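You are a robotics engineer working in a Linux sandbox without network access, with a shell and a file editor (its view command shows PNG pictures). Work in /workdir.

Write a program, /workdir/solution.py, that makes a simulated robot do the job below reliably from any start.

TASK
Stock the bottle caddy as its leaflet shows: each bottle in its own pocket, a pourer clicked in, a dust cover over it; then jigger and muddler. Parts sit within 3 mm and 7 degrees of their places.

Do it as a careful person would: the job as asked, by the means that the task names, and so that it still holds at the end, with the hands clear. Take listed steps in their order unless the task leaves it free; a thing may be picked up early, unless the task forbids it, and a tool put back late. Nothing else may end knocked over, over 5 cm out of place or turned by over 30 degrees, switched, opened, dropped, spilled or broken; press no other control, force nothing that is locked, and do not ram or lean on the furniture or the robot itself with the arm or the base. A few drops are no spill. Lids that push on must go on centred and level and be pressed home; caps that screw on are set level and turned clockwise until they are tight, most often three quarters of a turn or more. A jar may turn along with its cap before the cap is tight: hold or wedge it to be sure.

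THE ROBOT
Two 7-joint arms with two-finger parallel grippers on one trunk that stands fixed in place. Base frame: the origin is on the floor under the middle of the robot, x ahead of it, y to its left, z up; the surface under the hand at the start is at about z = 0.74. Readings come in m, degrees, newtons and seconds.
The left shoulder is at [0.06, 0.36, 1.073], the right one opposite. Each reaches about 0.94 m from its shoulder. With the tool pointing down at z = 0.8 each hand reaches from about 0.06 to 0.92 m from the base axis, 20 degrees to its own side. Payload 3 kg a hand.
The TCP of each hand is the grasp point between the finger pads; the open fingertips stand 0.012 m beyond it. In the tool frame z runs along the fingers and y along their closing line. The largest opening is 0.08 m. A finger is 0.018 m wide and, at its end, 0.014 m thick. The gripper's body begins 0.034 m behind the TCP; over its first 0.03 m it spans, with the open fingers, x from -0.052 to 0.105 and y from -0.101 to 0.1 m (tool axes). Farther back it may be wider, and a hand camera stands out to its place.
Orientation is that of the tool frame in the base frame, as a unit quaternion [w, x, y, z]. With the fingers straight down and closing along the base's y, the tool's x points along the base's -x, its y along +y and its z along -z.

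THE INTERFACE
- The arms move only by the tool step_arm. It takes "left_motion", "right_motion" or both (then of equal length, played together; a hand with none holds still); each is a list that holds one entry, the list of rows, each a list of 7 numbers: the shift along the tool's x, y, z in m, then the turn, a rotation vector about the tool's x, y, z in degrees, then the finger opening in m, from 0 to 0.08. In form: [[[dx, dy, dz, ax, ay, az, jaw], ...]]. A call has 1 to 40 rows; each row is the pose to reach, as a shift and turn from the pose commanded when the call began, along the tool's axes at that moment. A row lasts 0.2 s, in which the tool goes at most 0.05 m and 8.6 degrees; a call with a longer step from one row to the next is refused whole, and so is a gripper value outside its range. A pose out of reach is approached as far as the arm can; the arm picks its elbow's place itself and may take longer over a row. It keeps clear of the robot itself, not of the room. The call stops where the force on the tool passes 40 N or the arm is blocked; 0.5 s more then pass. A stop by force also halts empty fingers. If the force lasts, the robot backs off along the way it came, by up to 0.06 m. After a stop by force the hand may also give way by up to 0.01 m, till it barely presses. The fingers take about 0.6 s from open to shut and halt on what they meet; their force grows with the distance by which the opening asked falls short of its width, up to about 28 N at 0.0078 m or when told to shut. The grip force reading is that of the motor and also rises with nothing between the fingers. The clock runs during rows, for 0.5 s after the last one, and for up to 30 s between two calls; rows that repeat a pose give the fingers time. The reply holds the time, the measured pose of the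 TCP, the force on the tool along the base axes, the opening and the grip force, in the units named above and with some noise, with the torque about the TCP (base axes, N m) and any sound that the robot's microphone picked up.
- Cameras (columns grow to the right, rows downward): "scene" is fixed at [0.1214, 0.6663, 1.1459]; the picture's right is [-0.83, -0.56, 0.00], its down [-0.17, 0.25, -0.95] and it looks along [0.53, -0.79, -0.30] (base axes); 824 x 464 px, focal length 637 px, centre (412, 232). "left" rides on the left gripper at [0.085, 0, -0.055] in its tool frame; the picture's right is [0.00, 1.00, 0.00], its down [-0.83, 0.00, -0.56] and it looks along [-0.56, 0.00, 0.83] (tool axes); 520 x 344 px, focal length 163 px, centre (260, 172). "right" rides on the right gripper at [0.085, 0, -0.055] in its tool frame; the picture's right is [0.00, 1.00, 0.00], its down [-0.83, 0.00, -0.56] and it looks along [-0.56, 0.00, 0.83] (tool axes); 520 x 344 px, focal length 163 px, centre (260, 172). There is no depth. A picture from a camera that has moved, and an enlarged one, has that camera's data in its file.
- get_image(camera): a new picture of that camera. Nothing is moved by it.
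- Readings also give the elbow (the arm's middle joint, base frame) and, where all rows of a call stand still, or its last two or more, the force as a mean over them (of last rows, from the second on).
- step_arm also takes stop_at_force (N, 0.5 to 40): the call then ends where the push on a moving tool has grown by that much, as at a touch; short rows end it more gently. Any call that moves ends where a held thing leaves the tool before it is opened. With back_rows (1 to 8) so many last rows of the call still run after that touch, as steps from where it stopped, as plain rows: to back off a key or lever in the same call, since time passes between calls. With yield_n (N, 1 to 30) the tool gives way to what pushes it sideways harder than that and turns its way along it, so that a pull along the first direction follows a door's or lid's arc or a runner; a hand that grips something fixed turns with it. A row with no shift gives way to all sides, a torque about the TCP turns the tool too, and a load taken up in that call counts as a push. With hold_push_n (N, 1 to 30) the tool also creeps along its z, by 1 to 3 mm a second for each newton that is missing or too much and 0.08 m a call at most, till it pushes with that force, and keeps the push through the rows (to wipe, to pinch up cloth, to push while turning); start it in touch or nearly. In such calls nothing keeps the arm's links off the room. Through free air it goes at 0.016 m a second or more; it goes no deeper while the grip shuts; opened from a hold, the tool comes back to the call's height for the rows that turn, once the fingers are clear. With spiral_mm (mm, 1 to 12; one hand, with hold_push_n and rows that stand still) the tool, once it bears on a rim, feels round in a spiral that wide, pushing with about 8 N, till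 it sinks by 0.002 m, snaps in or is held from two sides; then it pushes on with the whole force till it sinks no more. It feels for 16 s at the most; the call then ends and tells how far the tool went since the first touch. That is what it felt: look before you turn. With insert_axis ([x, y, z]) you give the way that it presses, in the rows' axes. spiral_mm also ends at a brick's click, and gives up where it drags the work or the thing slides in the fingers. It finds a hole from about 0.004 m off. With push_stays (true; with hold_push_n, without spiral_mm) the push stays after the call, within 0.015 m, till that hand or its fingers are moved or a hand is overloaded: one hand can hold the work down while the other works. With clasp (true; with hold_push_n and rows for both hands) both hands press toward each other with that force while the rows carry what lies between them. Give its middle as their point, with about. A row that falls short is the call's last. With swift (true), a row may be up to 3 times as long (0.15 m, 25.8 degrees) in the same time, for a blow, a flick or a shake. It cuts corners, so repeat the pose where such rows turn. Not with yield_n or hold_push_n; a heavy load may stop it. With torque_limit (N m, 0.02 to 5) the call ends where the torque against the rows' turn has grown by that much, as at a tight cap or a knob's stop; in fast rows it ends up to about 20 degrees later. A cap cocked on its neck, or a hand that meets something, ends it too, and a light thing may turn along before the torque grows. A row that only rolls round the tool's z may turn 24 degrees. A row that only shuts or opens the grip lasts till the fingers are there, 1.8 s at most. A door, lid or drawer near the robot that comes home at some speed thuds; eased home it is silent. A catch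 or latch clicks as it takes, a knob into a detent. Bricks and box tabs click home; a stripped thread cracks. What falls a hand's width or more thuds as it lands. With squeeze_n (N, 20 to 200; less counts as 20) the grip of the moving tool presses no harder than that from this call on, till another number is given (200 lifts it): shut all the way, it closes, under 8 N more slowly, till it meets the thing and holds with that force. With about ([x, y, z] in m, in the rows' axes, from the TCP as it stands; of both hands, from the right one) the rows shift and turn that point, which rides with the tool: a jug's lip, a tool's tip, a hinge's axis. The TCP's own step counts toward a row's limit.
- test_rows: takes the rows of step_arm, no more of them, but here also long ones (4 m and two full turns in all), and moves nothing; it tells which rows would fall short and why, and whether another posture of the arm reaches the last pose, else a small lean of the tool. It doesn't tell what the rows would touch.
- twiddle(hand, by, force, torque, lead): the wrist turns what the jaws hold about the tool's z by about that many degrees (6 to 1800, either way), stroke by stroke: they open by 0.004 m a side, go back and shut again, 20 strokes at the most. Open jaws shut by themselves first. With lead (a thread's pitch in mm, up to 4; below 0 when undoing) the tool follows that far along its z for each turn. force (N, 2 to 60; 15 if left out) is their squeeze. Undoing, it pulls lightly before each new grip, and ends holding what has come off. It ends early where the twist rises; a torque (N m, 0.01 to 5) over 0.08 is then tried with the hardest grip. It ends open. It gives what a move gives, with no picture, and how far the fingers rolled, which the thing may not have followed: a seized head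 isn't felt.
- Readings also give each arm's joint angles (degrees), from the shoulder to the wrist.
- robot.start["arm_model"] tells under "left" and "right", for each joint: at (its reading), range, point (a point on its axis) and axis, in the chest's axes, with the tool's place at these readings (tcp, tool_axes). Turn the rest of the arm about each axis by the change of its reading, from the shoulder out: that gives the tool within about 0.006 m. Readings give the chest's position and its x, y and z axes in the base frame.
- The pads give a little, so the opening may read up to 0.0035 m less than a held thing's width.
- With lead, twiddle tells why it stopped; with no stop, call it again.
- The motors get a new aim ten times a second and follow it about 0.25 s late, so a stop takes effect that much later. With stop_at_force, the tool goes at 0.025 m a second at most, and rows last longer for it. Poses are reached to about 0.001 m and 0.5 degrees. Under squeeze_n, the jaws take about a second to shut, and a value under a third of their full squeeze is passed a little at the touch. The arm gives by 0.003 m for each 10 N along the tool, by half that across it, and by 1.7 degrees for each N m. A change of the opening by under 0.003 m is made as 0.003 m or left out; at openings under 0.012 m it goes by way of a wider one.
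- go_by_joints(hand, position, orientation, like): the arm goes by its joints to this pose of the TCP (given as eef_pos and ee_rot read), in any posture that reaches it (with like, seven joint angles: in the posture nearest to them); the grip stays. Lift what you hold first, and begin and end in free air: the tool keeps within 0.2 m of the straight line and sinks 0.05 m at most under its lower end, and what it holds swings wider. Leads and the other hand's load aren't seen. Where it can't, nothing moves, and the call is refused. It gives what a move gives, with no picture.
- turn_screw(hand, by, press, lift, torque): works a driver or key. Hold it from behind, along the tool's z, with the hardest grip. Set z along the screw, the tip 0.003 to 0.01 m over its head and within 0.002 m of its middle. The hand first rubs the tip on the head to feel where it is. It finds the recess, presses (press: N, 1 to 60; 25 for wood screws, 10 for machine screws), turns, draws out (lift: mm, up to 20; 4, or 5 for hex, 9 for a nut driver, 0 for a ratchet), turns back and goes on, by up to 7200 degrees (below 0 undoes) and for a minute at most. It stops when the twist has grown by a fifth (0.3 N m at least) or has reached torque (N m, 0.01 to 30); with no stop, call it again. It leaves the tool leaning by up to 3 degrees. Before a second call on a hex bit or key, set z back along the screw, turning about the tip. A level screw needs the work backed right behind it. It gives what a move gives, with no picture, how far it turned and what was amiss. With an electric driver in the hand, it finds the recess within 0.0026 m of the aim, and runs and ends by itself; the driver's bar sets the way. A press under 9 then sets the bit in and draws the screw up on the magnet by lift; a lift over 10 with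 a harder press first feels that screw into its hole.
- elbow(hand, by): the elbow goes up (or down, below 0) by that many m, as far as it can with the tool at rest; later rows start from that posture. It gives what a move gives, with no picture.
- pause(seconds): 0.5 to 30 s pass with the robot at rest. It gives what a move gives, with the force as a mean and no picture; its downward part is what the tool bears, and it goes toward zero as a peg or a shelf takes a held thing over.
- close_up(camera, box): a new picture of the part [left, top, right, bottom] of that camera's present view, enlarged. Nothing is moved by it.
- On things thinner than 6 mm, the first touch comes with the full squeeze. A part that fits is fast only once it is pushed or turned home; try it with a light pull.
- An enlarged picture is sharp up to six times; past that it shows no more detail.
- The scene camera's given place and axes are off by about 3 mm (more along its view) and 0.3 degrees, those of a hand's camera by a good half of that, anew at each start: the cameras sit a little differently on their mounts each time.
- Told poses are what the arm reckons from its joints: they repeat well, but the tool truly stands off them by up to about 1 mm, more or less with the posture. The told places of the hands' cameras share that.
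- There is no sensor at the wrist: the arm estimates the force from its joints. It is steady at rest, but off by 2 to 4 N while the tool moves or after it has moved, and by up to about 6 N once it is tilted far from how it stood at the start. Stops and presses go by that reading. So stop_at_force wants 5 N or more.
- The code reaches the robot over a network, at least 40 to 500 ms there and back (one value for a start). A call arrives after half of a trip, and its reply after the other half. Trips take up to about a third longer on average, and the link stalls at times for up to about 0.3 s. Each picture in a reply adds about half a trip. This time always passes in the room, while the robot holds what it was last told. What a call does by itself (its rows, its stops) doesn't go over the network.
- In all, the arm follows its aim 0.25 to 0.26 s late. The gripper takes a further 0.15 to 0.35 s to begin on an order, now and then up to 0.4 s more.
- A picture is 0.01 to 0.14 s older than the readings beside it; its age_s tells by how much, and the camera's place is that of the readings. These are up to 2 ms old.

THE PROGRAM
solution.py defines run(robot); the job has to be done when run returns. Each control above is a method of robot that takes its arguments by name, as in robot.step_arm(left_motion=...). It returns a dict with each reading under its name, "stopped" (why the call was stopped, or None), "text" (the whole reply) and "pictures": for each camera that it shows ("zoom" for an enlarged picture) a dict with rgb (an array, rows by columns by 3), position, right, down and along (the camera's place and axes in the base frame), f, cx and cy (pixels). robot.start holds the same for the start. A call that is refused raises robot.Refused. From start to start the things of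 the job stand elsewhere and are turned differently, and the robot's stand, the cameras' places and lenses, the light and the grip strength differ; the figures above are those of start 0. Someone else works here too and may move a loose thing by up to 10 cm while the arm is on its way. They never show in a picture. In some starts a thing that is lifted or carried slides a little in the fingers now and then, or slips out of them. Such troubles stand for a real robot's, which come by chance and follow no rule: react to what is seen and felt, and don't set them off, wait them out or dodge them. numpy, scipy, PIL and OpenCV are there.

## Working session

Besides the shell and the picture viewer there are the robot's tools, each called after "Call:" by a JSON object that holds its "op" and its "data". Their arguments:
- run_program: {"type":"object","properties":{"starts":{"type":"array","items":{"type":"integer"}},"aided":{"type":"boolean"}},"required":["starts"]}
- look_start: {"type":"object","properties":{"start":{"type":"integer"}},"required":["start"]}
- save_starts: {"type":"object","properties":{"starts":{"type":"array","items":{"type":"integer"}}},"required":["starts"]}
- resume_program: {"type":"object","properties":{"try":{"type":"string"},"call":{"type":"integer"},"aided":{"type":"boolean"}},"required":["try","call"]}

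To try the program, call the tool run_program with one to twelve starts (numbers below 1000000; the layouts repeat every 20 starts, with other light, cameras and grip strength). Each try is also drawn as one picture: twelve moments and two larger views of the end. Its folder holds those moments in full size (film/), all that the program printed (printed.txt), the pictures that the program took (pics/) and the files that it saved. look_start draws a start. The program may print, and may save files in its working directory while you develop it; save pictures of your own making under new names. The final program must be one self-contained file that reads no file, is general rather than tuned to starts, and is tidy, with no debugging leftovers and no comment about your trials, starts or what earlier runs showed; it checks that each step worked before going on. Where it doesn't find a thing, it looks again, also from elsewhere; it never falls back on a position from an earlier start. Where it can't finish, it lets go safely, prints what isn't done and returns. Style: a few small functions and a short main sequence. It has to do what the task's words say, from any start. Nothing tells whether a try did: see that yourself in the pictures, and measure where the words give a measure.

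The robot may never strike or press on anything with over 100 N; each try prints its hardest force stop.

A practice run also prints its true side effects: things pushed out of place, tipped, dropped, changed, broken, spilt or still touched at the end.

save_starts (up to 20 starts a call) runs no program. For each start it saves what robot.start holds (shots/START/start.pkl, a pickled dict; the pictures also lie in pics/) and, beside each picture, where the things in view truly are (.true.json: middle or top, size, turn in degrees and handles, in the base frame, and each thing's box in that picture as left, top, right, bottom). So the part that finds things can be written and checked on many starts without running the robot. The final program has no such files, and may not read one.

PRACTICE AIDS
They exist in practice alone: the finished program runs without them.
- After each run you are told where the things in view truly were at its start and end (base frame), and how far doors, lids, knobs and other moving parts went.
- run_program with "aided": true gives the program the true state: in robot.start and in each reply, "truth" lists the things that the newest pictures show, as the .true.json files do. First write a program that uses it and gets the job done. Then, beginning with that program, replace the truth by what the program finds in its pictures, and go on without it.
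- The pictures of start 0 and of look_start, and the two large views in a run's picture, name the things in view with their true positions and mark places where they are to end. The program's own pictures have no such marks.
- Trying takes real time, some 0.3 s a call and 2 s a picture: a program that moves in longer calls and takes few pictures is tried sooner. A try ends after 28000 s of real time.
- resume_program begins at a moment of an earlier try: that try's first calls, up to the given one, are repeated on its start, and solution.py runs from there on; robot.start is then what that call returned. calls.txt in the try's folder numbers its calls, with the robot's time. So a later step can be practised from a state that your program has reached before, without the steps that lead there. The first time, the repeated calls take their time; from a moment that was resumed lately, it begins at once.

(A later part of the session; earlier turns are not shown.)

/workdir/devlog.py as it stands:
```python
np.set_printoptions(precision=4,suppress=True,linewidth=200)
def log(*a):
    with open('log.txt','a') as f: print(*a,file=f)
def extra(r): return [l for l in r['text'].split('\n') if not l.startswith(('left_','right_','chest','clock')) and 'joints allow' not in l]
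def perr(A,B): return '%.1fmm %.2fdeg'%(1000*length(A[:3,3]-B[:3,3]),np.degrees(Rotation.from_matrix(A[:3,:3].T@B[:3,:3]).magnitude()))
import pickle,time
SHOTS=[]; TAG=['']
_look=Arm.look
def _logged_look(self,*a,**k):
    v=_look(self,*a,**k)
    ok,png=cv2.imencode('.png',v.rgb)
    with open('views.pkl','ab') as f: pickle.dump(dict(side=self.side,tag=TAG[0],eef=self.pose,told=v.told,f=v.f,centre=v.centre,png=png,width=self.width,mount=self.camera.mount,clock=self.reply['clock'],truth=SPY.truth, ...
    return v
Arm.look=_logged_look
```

```bash
cd /workdir && ls && wc -l src/*.py && cat build.sh
```

```text
build.sh
colstat.py
data.py
dev.py
devlog.py
devrun.py
dig.sh
ed.py
epi.py
errs.py
grips.py
hook1.py
hook2.py
hook3.py
hook4.py
lib0.py
loads.py
mock.py
o1.txt
o2.txt
pic.py
pics
pourers.pkl
probe.py
probe2.py
probe3.py
probe4.py
probe5.py
probe6.py
probe7.py
refit.py
runs
sheet.py
shots
solution.py
src
start0
sum.py
t1.py
t10.py
t11.py
t12.py
t13.py
t14.py
t15.py
t16.py
t17.py
t18.py
t19.py
t2.py
t20.py
t21.py
t22.py
t23.py
t24.py
t25.py
t26.py
t27.py
t28.py
t29.py
t3.py
t30.py
t31.py
t32.py
t33.py
t34.py
t35.py
t36.py
t37.py
t38.py
t39.py
t4.py
t40.py
t41.py
t42.py
t43.py
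t44.py
t45.py
t46.py
t47.py
t48.py
t49.py
t5.py
t50.py
t51.py
t52.py
t53.py
t54.py
t55.py
t56.py
t57.py
t58.py
t59.py
t6.py
t60.py
t61.py
t62.py
t63.py
t64.py
t65.py
t66.py
t67.py
t68.py
t69.py
t7.py
t70.py
t71.py
t72.py
t73.py
t74.py
t75.py
t75b.py
t76.py
t77.py
t78.py
t8.py
t9.py
tl.py
topmap.py
v
   89 src/a_base.py
  206 src/b_shapes.py
  264 src/c_sight.py
  167 src/e_arm.py
  164 src/f_space.py
  287 src/g_survey.py
  191 src/h_plan.py
  168 src/i_handle.py
   76 src/j_pourer.py
  110 src/z_main.py
 1722 total
#!/bin/sh
# build.sh files... : modules + dev log + those files;  build.sh : the real program (note() lines stripped)
cd /workdir
if [ -n "$1" ]; then cat src/[a-z]_*.py devlog.py "$@" > solution.py
else cat src/[a-z]_*.py | python3 -c "
import re,sys
s=sys.stdin.read()
s=s.replace('def note(*words):\n    \"\"\"DEV\"\"\"\n\n\n','')
print(re.sub(r'(?m)^ +note\(.*\n','',s),end='')" > solution.py; fi
python3 -c "compile(open('solution.py').read(),'s','exec')"
```

```bash
cd /workdir && cat src/h_plan.py src/i_handle.py
```

```text
# ---------------------------------------------------------------- choosing an arm and a grip

class Grip:
    """Ways to hold a thing at one place: tool poses in its frame for several tilts from its axis (mm, degrees)."""

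    def __init__(self, height, width, tilts, cost=0, play=14, lift=0, side=0, skew=0):
        tilts = np.unique([*tilts, *np.negative(tilts)])
        self.width, self.jaw, self.costs = width / 1000, (width + play) / 1000, cost + abs(tilts) / 40
        places = np.outer(np.sign(tilts), (lift, 0, 0)) + (0, side, height)
        self.poses = shift(places / 1000) @ turn(X, skew) @ turn(Y, tilts) @ DOWN
        self.sink = 0.0007 * max(0, lift - 5)  # a leaning hand can go this much lower as its fingers shut

    def varied(self, random):
        """The grip with the hand turned and shifted a little in several ways."""
        varied, changes = copy.copy(self), random.uniform(-1, 1, (20, len(self.poses), 4))
        varied.poses = (self.poses @ turn(9 * changes[..., :3], 1) @ shift(0.004 * changes[..., 3:] * X)).reshape(-1, 4, 4)
        varied.costs = np.tile(self.costs + 1, len(changes))
        return varied


UPRIGHT, LEVEL, ACROSS = (0, 15, 30, 45), (60, 75, 90), (45, 60, 75, 90, 105, 120, 135)
GRIPS = {
    **dict.fromkeys(BOTTLES, [Grip(143, 25, UPRIGHT, play=22)]),
    "cover": [Grip(45, 32, UPRIGHT + LEVEL, 0.5), Grip(36, 32, UPRIGHT), Grip(45, 32, UPRIGHT + LEVEL, 1.5, play=8)],
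    "jigger": [Grip(66, 42, UPRIGHT[:3])],
    "muddler": [Grip(118, 22, UPRIGHT)],
    "pourer": [Grip(28, 25, (45, 60, 75), lift=4), Grip(28, 25, (45, 60, 75), 1, play=7, lift=4)],
}


def from_the_side(*places):
    """Grips across a thing at some heights, widths and costs, also raised so that the hand can lean."""
    return [Grip(height, width, ACROSS, cost + extra, 10, lift) for height, width, cost in places for lift, extra in ((4, 0), (9.5, 4))]


ROUGH_GRIPS = {  # these serve only to bring a thing that is far, hemmed in or lying to a better place
    **dict.fromkeys(BOTTLES, [Grip(142, 25, (45, 60), 2, play=22, lift=5), Grip(80, 48, LEVEL, 3),
                              *from_the_side((50, 48, 5), (15, 48, 7), (141, 25, 7))]),
    "cover": [Grip(48, 32, (45, 60), 3, lift=5), Grip(36, 32, LEVEL, 3), Grip(14, 32, (120, 135), 3),
              Grip(30, 60, (90,), 6, skew=90), *from_the_side((8, 32, 5), (52, 32, 5))],
    "jigger": [Grip(66, 42, (45, 60), 3), Grip(30, 24, LEVEL, 3, play=26, lift=4), Grip(8, 36, (120, 135), 3),
               *from_the_side((8, 36, 5), (66, 42, 5))],
    "muddler": [Grip(122, 22, (60,), 2), Grip(75, 18, LEVEL, 3, lift=4), *from_the_side((12, 24, 6), (45, 24, 5), (85, 17, 5), (122, 22, 6))],
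    "pourer": [  # by its collar, cork or spout, square or askew, and raised so that the hand can lean
        Grip(height, width, tilts, cost + extra, 8, lift, side * sign, skew * sign)
        for height, width, tilts, cost, side, skew in [
            (28, 25, ACROSS, 0, 0, 0), (11, 19, ACROSS[2:], 1, 0, 0), (48, 9, ACROSS[2:5], 7, 0, 0), (27, 29, ACROSS, 2, -1.5, 30),
            (14, 30, ACROSS, 4, 4, 30), (46, 32, ACROSS[:6], 8, -3.5, 30), (16, 39, ACROSS, 2, 5.5, 62)]
        for sign in ((-1, 1) if skew else (1,)) for lift, extra in ((4, 0), (6, 1.5), (9.5, 6))],
}
DETOUR = 6  # the cost of handling a thing once more

# One arm takes a thing with a grasp and brings it to a goal, once the blockers are out of the way.
Plan = collections.namedtuple("Plan", "cost arm thing grip grasp joints blockers goal")


def cheapest(plans):
    return min(filter(None, plans), key=lambda way: way.cost, default=None)


def best_spins(arm, space, frame, grasps, jaw, hurdles=(), extras=0):
    """For each grasp of a thing at a pose the best turn about its axis: cost, grasp, joint angles, hurdles met."""
    turned = (SPINS @ grasps[:, None]).reshape(-1, 4, 4)
    costs, joints = rate(arm, space, frame @ turned, jaw)
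    usable, met = np.isfinite(costs), np.zeros((len(turned), len(hurdles)), bool)
    points = np.concatenate([apply(frame @ turned[usable], hand(jaw)), arm.links(joints[usable])], 1)
    for k, hurdle in enumerate(hurdles):
        close = hurdle.intrusions(points)
        met[usable, k] = close[:, 1] > 0
        costs[usable] += np.where(close[:, 1], DETOUR + np.minimum(close[:, 0], 3), np.minimum(crowding(close), DETOUR / 2))
    costs = costs.reshape(len(grasps), -1) + extras
    best = costs.argmin(1) + len(SPINS) * np.arange(len(grasps))
    return costs.min(1), turned[best], joints[best], met[best]


def best_placings(arm, space, goal, grasps, jaw):
    """The same for putting a thing down. A lying one should keep its underside, or it will roll away."""
    return best_spins(arm, space, goal, grasps, jaw, extras=0 if goal[2, 2] > 0.7 else abs(SPIN_ANGLES) / 20)


def picks(bench, thing, pose, grips):
    """The ways to take a thing that rests at a pose, the best first."""
    near = [other for other in bench.loose() if other is not thing
            and length(other.pose[:3, 3] - pose[:3, 3]) < 0.22 + other.cloud()[:, 2].max() - TABLE]
    hurdles, ways = [Space(other.solids()) for other in near], []
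    for arm in bench.arms:
        space = bench.space(arm, thing, *near)
        for grip in grips:
            costs, grasps, joints, met = best_spins(arm, space, pose, grip.poses, grip.jaw, hurdles)
            costs += grip.costs + bench.doubts(pose @ grasps)
            ways += [Plan(costs[k], arm, thing, grip, grasps[k], joints[k], list(itertools.compress(near, met[k])), None)
                     for k in np.flatnonzero(np.isfinite(costs))]
    return sorted(ways, key=lambda way: way.cost)


def any_picks(bench, thing):
    """All ways to take a thing; in a tight spot also with the hand a little askew."""
    grips = GRIPS[thing.kind] + ROUGH_GRIPS[thing.kind]
    ways = picks(bench, thing, thing.pose, grips)
    if not ways or ways[0].cost - DETOUR * len(ways[0].blockers) > 7:
        ways += picks(bench, thing, thing.pose, [grip.varied(bench.random) for grip in grips])[:40]
    return sorted(ways, key=lambda way: way.cost)


def plan(bench, ways, goal):
    """The best of these ways to take a thing that also brings it to a goal, if there is one."""
    best, spaces = None, {arm: bench.space(arm, ways[0].thing) for arm in {way.arm for way in ways}}
    for way in itertools.takewhile(lambda way: not best or way.cost < best.cost, ways):
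        cost = way.cost + best_placings(way.arm, spaces[way.arm], goal, way.grasp[None], way.grip.jaw)[0][0]
        if np.isfinite(cost):
            best = cheapest([best, way._replace(cost=cost, goal=goal)])
    return best


def free_places(bench, thing):
    """Bare places on the table, the roomiest first, away from its edge, from where the thing was and from all that lies."""
    caddy, (front, right) = bench.one("caddy").pose[:3, 3], bench.one("table").pose[:2, 3]
    places = grid(np.arange(front + 0.06, caddy[0] + 0.05, 0.02), right + np.arange(0.12, 0.75, 0.02)).reshape(-1, 3)
    space, others = bench.space(None, thing), [other for other in bench.loose() if not other.stands() and other is not thing]
    room = cv2.distanceTransform(np.uint8(space.levels[..., 0] <= TABLE), cv2.DIST_L2, 5)[tuple(space.cells(places).T[::-1])] * space.CELL
    value = np.minimum(room, 0.1) + 0.6 * np.minimum(places[:, 0] - front, 0.24) - 0.03 * length(places - thing.pose[:3, 3])
    for other in others:
        value -= np.maximum(0, (0.16 if other.kind == "pourer" else 0.22) - length(places - other.pose[:3, 3]))
    for haunt in thing.haunts:
        value -= np.maximum(0, 0.1 - length(places - haunt))
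    value[(room < 0.045) | (length(places - thing.pose[:3, 3]) < 0.05)] = -np.inf
    while np.isfinite(value.max()):
        best = places[np.argmax(value)]
        yield best
        value[length(places - best) < 0.07] = -np.inf


def stopovers(bench, thing, goal):
    """Sets of poses in which to put a thing down, each with the goal and grips of its next move.

    A fallen thing that can't be stood up at once is laid down so that it can."""
    places, grips = [shift(place) for place in itertools.islice(free_places(bench, thing), 8)], GRIPS[thing.kind]
    for place in places:
        yield place @ (lying("pourer", 45) if thing.kind == "pourer" else np.eye(4)[None]), goal, grips[:1]
    if thing.kind != "pourer" and not thing.stands():
        for place in places:
            yield place @ lying(thing.kind, 45), place, grips + ROUGH_GRIPS[thing.kind]


def detour(bench, thing, goal):
    """A way to put a thing down elsewhere, so that it can go on to the goal from there (None: just out of the way)."""
    ways = any_picks(bench, thing)
    for stops, target, grips in stopovers(bench, thing, goal) if ways else []:
        options = []
        for way in filter(None, (plan(bench, ways, stop) for stop in stops)):
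            onward = way._replace(cost=0, blockers=[]) if target is None else plan(bench, picks(bench, thing, way.goal, grips), target)
            if onward and not onward.blockers:
                options.append(way._replace(cost=way.cost + onward.cost + DETOUR / 2))
        if options:
            return cheapest(options)


def first_move(bench, things, goal, depth=3):
    """What to do first so that one of these things gets to the goal (None: just out of the way)."""
    way = None if goal is None else cheapest(plan(bench, picks(bench, thing, thing.pose, GRIPS[thing.kind]), goal) for thing in things)
    if way is None or way.blockers:
        way = cheapest([way, *(detour(bench, thing, goal) for thing in things)])
    if way is None and goal is not None:
        return first_move(bench, things, None, depth)
    if way and way.blockers and depth:
        return first_move(bench, way.blockers, None, depth - 1)
    if way is None or any(blocker.kind != "pourer" for blocker in way.blockers):  # pourers that bar each other may be nudged
        raise Trouble(f"no way to take the {things[0].kind}")
    return way


def hemmed_in(bench):
    """The small things that will be much harder to take once the bottles stand in the caddy."""
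    pockets, later = apply(bench.one("caddy").pose, np.divide([*POCKETS.values()], 1000)), copy.copy(bench)
    later.things = bench.things + [Thing(kind, shift(pocket + height * Z), stocked=True)
                                   for pocket in pockets for kind, height in (("rum", 0), ("cover", 0.16))]
    things = [thing for thing in bench.loose() if thing.kind not in BOTTLES and length(pockets - thing.pose[:3, 3]).min() < 0.15]
    costs = [[min((way.cost for way in any_picks(state, thing)), default=np.inf) for state in (bench, later)] for thing in things]
    return [thing for thing, (now, then) in zip(things, costs) if then > now + DETOUR / 2]


def next_move(bench, kind, goal):
    if kind not in [thing.kind for thing in bench.loose()]:
        comb(bench, [kind])
    things = [thing for thing in bench.loose() if thing.kind == kind]
    if not things:
        raise Missing(f"no {kind} is to be seen")
    hemmed = hemmed_in(bench) if not any(thing.stocked for thing in bench.things) else []
    return first_move(bench, hemmed, None) if hemmed else first_move(bench, things, goal)


# ---------------------------------------------------------------- taking a thing and putting it down

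HOVER, STEP = 0.045, 0.06
ENTRIES = {**dict.fromkeys(BOTTLES, 0.032), "pourer": 0.011, "cover": 0.052, "jigger": 0.008, "muddler": 0.034}
SLIPS = [  # how a load may move in the fingers (mm across and along its axis, degrees), and how readily that is believed
    ([0], [0], [0], 1), ([0], range(-36, 3), [0], 0.95), (range(-8, 9), range(-24, 3), [0], 0.91),
    (range(-8, 9, 2), range(-24, 3, 2), range(-30, 31, 3), 0.75),
]


def spot(arm, thing, step):
    """Looks at a thing before and after a step up or down, corrects its pose and tells whether it is still there."""
    points = surroundings(thing.cloud(), 0.015)
    first = arm.look(points)
    arm.lower(above(arm.aim, step))
    last = arm.look(points)
    return locate(thing, [first, last]) and likeness(thing.shape, thing.pose, [last]) > ALIKE * 0.75


def see_load(arm):
    """Measures how the load sits between the fingers, where it may have slid or swivelled."""
    shape, cloud = arm.load.shape, apply(arm.pose @ arm.hold, arm.load.shape.cloud())
    views, axis, fits = [arm.look(surroundings(np.r_[cloud, cloud - 0.025 * Z]))], arm.hold[:3, 2], []
    sight = inv(arm.hold) @ turn(Y, angle(arm.lens.told[:3, 3], X) - 90)  # pictures tell least along its z
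    for across, along, swivels, trust in SLIPS:
        slides = grid(across, along, 0).reshape(-1, 1, 3) @ [np.cross(Y, axis), axis, Y] / 1000
        poses = likeliest(shape, arm.pose @ shift(slides) @ turn(Y, swivels) @ arm.hold, views)
        value, pose = best_fit(shape, poses, views, freedom(sight, (1.5, 0.7, 0.4), (0, np.ptp(swivels) / 30, 0)))
        fits.append((value * trust, pose))
    value, pose = max(fits, key=lambda match: match[0])
    note("load", arm, value, pose)
    if value < ALIKE * 0.75:
        raise Trouble(f"the {arm.load.kind} is not to be seen in the fingers")
    arm.hold = inv(arm.pose) @ pose
    if angle(pose[:3, 2], Z) > 12:
        raise Trouble(f"the {arm.load.kind} hangs askew")


def see_caddy(bench, arm):
    """Corrects the pose of the caddy and its stock as this arm sees it."""
    caddy = bench.one("caddy")
    view = arm.look(np.concatenate([thing.cloud() for thing in bench.things if thing.stocked or thing is caddy]))
    value, pose = best_fit(caddy.shape, [caddy.pose], [view], freedom(np.eye(4), (1.5, 1.5, 0), (0, 0, 0.5)))
    note("recaddy", caddy, value, pose)
    if value > ALIKE * 0.75:
        bench.move(caddy, pose)
    elif arm.sees(caddy.pose[:3, 3], arm.pose):
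        raise Trouble("the caddy is not where it was")


def close_on(arm, pose, grip, gently):
    """Lowers the open fingers from above a pose, shuts them and tells whether they hold; if not, they leave again."""
    arm.move(above(pose, arm.aim[2, 3] - pose[2, 3]), speed=0.05)
    if arm.lower(pose) < 0.004 + grip.sink / 2:
        arm.move(above(arm.aim, -grip.sink), jaw=0, rest=2, squeeze_n=20 if gently else 200)
        note("closed", arm.width, grip.width)
        if EMPTY < arm.width < grip.width + 0.005:
            return True
    let_go(arm, grip)
    return False


def let_go(arm, grip):
    """Stops pressing, opens the fingers and lifts them clear."""
    arm.move(arm.pose, jaw=grip.jaw, rest=2)
    arm.load = None
    arm.move(above(arm.aim, HOVER), speed=0.05)


def draw_in(bench, arm):
    """Takes the load away from the table's edges before it goes up high, as far as it gets without nearing anything."""
    space, options = bench.space(arm, arm.load), []
    steps = np.linspace(0, np.maximum(bench.one("table").pose[:3, 3] + (0.2, 0.12, 0) - arm.aim[:3, 3], 0), 16)
    for rise in np.arange(0, 0.13, 0.02):
        poses = shift(steps + rise * Z) @ arm.aim
        joints, reached = arm.solve(poses, arm.joints)
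        nearer = np.diff(space.intrusions(arm.body(joints)), axis=0).max(1) > 0
        free = np.cumprod(reached & arm.solve(above(poses, 0.2 - rise), joints)[1] & np.r_[True, ~nearer]).sum()
        options += [(length(steps[k]) - rise / 2, [(poses[0], joints[0]), (poses[k], joints[k])]) for k in range(free)]
    _, route = max([(0.02, []), *options], key=lambda option: option[0])
    note("draw in", *[(1000 * (pose - arm.aim)[:3, 3]).round() for pose, _ in route[1:]])
    follow(arm, route)


def take(bench, way):
    """Takes a thing as planned, and tells whether it was there."""
    arm, thing = way.arm, way.thing
    bench.tried.append(thing.pose @ way.grasp)
    arm.move(jaw=way.grip.jaw)
    travel(bench, arm, above(thing.pose @ way.grasp, HOVER + STEP), way.joints)
    if not spot(arm, thing, -STEP):
        return False
    if not close_on(arm, thing.pose @ way.grasp, way.grip, thing.kind in ("cover", "jigger")):
        raise Trouble(f"the fingers did not get hold of the {thing.kind}")
    arm.load, arm.hold, arm.way = thing, inv(way.grasp), way
    if not arm.move(above(arm.aim, HOVER), speed=0.05, rest=2):
        raise Trouble(f"the {thing.kind} does not come along")
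    draw_in(bench, arm)
    return True


def placing(bench, arm, goal):
    """The tool's pose and the joint angles with which the load comes to a goal, if it can."""
    grasps = np.array([inv(arm.hold), arm.way.grasp])
    costs, grasps, joints, _ = best_placings(arm, bench.space(arm, arm.load), goal, grasps, arm.way.grip.jaw)
    return next(((goal @ grasps[k], joints[k]) for k in np.flatnonzero(np.isfinite(costs))), None)


def carry(bench, arm, goal, height):
    """Brings the load to some height above a goal, and gives the tool's pose at the goal."""
    stop = placing(bench, arm, goal)
    if stop is None:
        raise Trouble(f"no way to put down the {arm.load.kind}")
    travel(bench, arm, above(stop[0], height), stop[1])
    return stop[0]


def put_in(bench, arm, place):
    """Lowers the load into its seat, whose pose a function tells, and lets go; tells whether it went in."""
    entry = ENTRIES[arm.load.kind]
    carry(bench, arm, place(), entry + 0.04)
    for aside in 0.002 * np.array([0 * X, 0 * X, -X, X, -Y, Y]):
        see_load(arm)
        see_caddy(bench, arm)
        pose = shift(aside) @ nearest_spin(place(), arm.pose @ arm.hold) @ inv(arm.hold)
        arm.move(above(pose, max(arm.aim[2, 3] - pose[2, 3], entry + 0.008)), speed=0.05)
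        gap = arm.lower(above(pose, -0.001))
        if gap < 0.0055:
            bench.things.remove(arm.load)
            let_go(arm, arm.way.grip)
            return True
        arm.move(above(arm.aim, entry + 0.015), speed=0.05)
        if gap > 0.045:  # a cover's shut end has met the spout
            break
    return False


def set_down(bench, arm, goal):
    """Lowers the load to the table till it touches, lets go, and sees where it comes to rest."""
    thing = arm.load
    arm.lower(above(carry(bench, arm, goal, HOVER), -0.001))
    thing.haunts.append(thing.pose[:3, 3])
    thing.pose, thing.shape = goal, SHAPES[thing.kind]
    let_go(arm, arm.way.grip)
    arm.wait(0.5 if thing.stands() else 4)
    if not spot(arm, thing, STEP):
        seek(bench, thing)


def put_back(bench, arm):
    """Puts the load back where it was taken from, or else at a free place."""
    goals = itertools.chain([arm.load.pose], *(stops for stops, _, _ in stopovers(bench, arm.load, None)))
    set_down(bench, arm, next((goal for goal in goals if placing(bench, arm, goal)), arm.load.pose))


def take_as_reversed(arm):
    """Notes that the ends of the load are the other way round."""
    flip = end_over_end(arm.load.kind)
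    arm.hold, arm.load.pose, arm.way = arm.hold @ flip, arm.load.pose @ flip, arm.way._replace(grasp=flip @ arm.way.grasp)


def empty_hands(bench):
    for arm in bench.arms:
        arm.wait(1)
        if arm.load and arm.width > EMPTY:
            put_back(bench, arm)
        arm.load = None
```

```bash
cd /workdir && cat src/j_pourer.py src/z_main.py
```

```text
# ---------------------------------------------------------------- turning a pourer and clicking it in

SEATED = 0.138  # how high a pourer's foot is in its bottle
PINCHES = [  # grips on the spout, and how they may be turned against its bend
    (Grip(51, 8, (0, 15, 30), play=22), turn(Z, [0, 180])),
    (Grip(50, 8, (45, 60), 3, play=22, lift=5), SPINS),
]


def see_spout(bench, spout, bottle):
    """Measures a pourer that stands in a bottle; gives the turn that its spout lacks, or None if there is none."""
    views, shown = two_views(bench, [surroundings(spout.cloud())], spout.cloud()[:, 2].max() + 0.04), spout.shape.top(0.024)
    offsets = np.array([grid(range(-4, 5), range(-4, 5), height) for height in range(-2, 5)]) / 1000
    seats = likeliest(SHAPES["pourer"].top(0.024), shift(bottle.pose[:3, 3] + SEATED * Z + offsets), views, 60)
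    value, pose = best_fit(shown, likeliest(shown, seats[:, None] @ SPINS, views, 8), views, freedom(np.eye(4), (1, 1, 2), (0, 0, 15)))
    if value > ALIKE * 1.4:
        singles = [fit(shown.top(0.034), pose, [view], freedom(np.eye(4), [0.5] * 3, (0, 0, 15)), 0.0007) for view in views]
        spout.pose, bottle.pose = nearest_spin(pose, np.mean(singles, 0)), shift(*pose[:2, 3], bottle.pose[2, 3])
        note("spout", spout, value, spout.pose)
        bend = (inv(bench.one("caddy").pose) @ spout.pose)[:2, 0]
        return np.degrees(np.arctan2(-bend[0], -bend[1]))


def plan_pinch(bench, spout, wanted):
    """The pinch with which most of a wanted turn can be made: cost, arm, grip, tool pose, joint angles, turn."""
    frame, options = spout.pose, []
    for arm, (grip, spins) in itertools.product(bench.arms, PINCHES):
        space, grasps = bench.space(arm, spout), (spins[:, None] @ grip.poses).reshape(-1, 4, 4)
        costs, joints = rate(arm, space, frame @ grasps, grip.jaw, rise=0.06)
        costs, postures, free = costs + np.tile(grip.costs, len(spins)), joints, np.isfinite(costs)
        for made in np.linspace(0, np.clip(wanted, -170, 170), 2 + int(abs(wanted) / 12))[1:]:
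            postures, reached = arm.solve(frame @ turn(Z, made) @ grasps, postures)
            free &= reached & (space.intrusions(np.concatenate([
                arm.links(postures), apply(frame @ turn(Z, made) @ grasps, hand(grip.jaw))], 1))[:, 0] == 0)
            totals = costs + arm.strain(postures) + abs(wanted - made) / 12
            options += [(totals[k], arm, grip, frame @ grasps[k], joints[k], made) for k in np.flatnonzero(free)]
    if not options:
        raise Trouble("no way to take hold of the spout")
    return min(options, key=lambda option: option[0])


def work_spout(bench, spout, wanted, press):
    """Pinches the spout and turns it by up to the wanted angle, or presses it home. Tells whether it clicked."""
    _, arm, grip, pose, joints, made = plan_pinch(bench, spout, wanted)
    note("pinch", arm.side, angle(pose[:3, 2], -Z), wanted, made)
    arm.move(jaw=grip.jaw)
    travel(bench, arm, above(pose, HOVER), joints)
    if not close_on(arm, pose, grip, True):
        return False
    axis = shift(spout.pose[:3, 3])
    arm.move(axis @ turn(Z, made) @ inv(axis) @ pose)
    clicked = False
    if press:
        arm.move(above(arm.aim, -0.027), speed=0.01, stop_at_force=32)
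        clicked = "snap" in arm.reply["text"]
        note("press", arm, pose)
    let_go(arm, grip)
    return clicked


def click_in(bench, bottle):
    """Turns the spout of the pourer in a bottle to the caddy's right end and presses it home; tells whether there was one."""
    spout = Thing("spout", shift(bottle.pose[:3, 3] + SEATED * Z))
    bench.things = [thing for thing in bench.things if length(thing.pose[:3, 3] - spout.pose[:3, 3]) > 0.01] + [spout]
    for _ in range(9):
        wanted = see_spout(bench, spout, bottle)
        if wanted is None:
            bench.things.remove(spout)
            return False
        if bottle.clicked and abs(wanted) < 3.2:
            spout.stocked = True
            return True
        bottle.clicked |= work_spout(bench, spout, wanted, not bottle.clicked and abs(wanted) < 4)
    raise Trouble("the pourer does not click in")


# ---------------------------------------------------------------- the job

def place_of(bench, kind, seat):
    """The pose at which a thing is let go in its seat."""
    if kind == seat:
        return bench.one("caddy").pose @ shift(np.divide(SEATS[seat], 1000))
    return above(shift(bench.one(seat).pose[:3, 3]), 0.149 if kind == "pourer" else 0.16)


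def fetch(bench, kind, seat):
    """Takes a thing of a kind so that it can go to its seat, first moving whatever is in the way; gives the arm that holds it."""
    for _ in range(12):
        goal = place_of(bench, kind, seat)
        way = next_move(bench, kind, goal)
        note("plan", way, way.goal is goal)
        if not take(bench, way):
            seek(bench, way.thing)
        elif way.goal is goal:
            return way.arm
        else:
            set_down(bench, way.arm, way.goal)
    raise Trouble(f"the way to the {kind} does not come free")


def sits(thing, views):
    """Whether the pictures show a thing within a few mm of its pose, which they then correct."""
    value, pose = best_fit(thing.shape, [thing.pose], views, freedom(np.eye(4), (2, 2, 1), (0.5, 0.5, 0)))
    note("spot", thing, value, pose)
    if value < ALIKE or length(thing.cloud() - apply(pose, thing.shape.cloud())).max() > 0.004:
        return False
    thing.pose = shift(*pose[:2, 3], thing.pose[2, 3])
    return True


def confirm(bench, arm, kind, seat):
    """Checks by eye that a thing is in its seat (a pourer once it is clicked in), and counts it as stocked."""
    if kind == "pourer":
        return click_in(bench, bench.one(seat))
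    thing, caddy = Thing(kind, place_of(bench, kind, seat), stocked=True), bench.one("caddy")
    points = surroundings(thing.cloud())
    bench.things.append(thing)
    try:
        seen = arm and sits(thing, [arm.look(points)]) or sits(thing, two_views(bench, [points], points[:, 2].max() + 0.06))
    finally:
        bench.things.remove(thing)
    if seen:
        bench.things.append(thing)
        caddy.shape = caddy.shape.holding(thing.shape, (inv(caddy.pose) @ thing.pose)[:3, 3])
    return seen


def stock(bench, kind, seat):
    """One step of the job. A thing may be in its seat already if one was lowered there or is missing from the table."""
    if ((kind, seat) in bench.delivered or missing(bench, kind)) and confirm(bench, None, kind, seat):
        return
    arm = fetch(bench, kind, seat)
    went_in = put_in(bench, arm, lambda: place_of(bench, kind, seat))
    bench.delivered.append((kind, seat))
    if not went_in and kind in ("cover", "jigger"):  # after a fall these may be the wrong way up
        take_as_reversed(arm)
    if not went_in or not confirm(bench, arm, kind, seat):
        raise Trouble(f"the {kind} has not gone into its place")


def list_steps(bench):
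    """The steps in the leaflet's order, as what goes where; of the bottles the nearest goes first."""
    comb(bench, STOCK)
    return [*((kind, kind) for kind in sorted(BOTTLES, key=lambda kind: bench.one(kind).pose[0, 3])),
            *itertools.product(("pourer", "cover"), BOTTLES), ("jigger", "jigger"), ("muddler", "muddler")]


def withdraw(bench):
    """Frees the hands and brings them clear."""
    for _ in range(3):
        with contextlib.suppress(Trouble, bench.robot.Refused):
            empty_hands(bench)
            for arm in bench.arms:
                park(bench, arm)
            return
    print("Not done: bringing the hands clear.")


def persist(bench, action, *details):
    """Carries out an action; after any trouble it frees the hands, looks at everything anew and tries again."""
    patience = 12
    while True:
        try:
            if bench.in_doubt:
                empty_hands(bench)
                survey(bench)
            return action(bench, *details)
        except (Trouble, bench.robot.Refused) as trouble:
            note("trouble", trouble)
            bench.in_doubt, patience = True, patience - (4 if isinstance(trouble, Missing) else 1)
            if patience <= 0:
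                raise


def run(robot):
    bench, steps = Bench(robot), []
    try:
        steps = persist(bench, list_steps)
        while steps:
            persist(bench, stock, *steps[0])
            steps.pop(0)
    except (Trouble, robot.Refused) as trouble:
        rest = ", ".join(kind if kind == seat else f"{kind} for the {seat}" for kind, seat in steps)
        print(f"Stopped: {trouble}. Not done: {rest or 'the whole job'}.")
    withdraw(bench)
```

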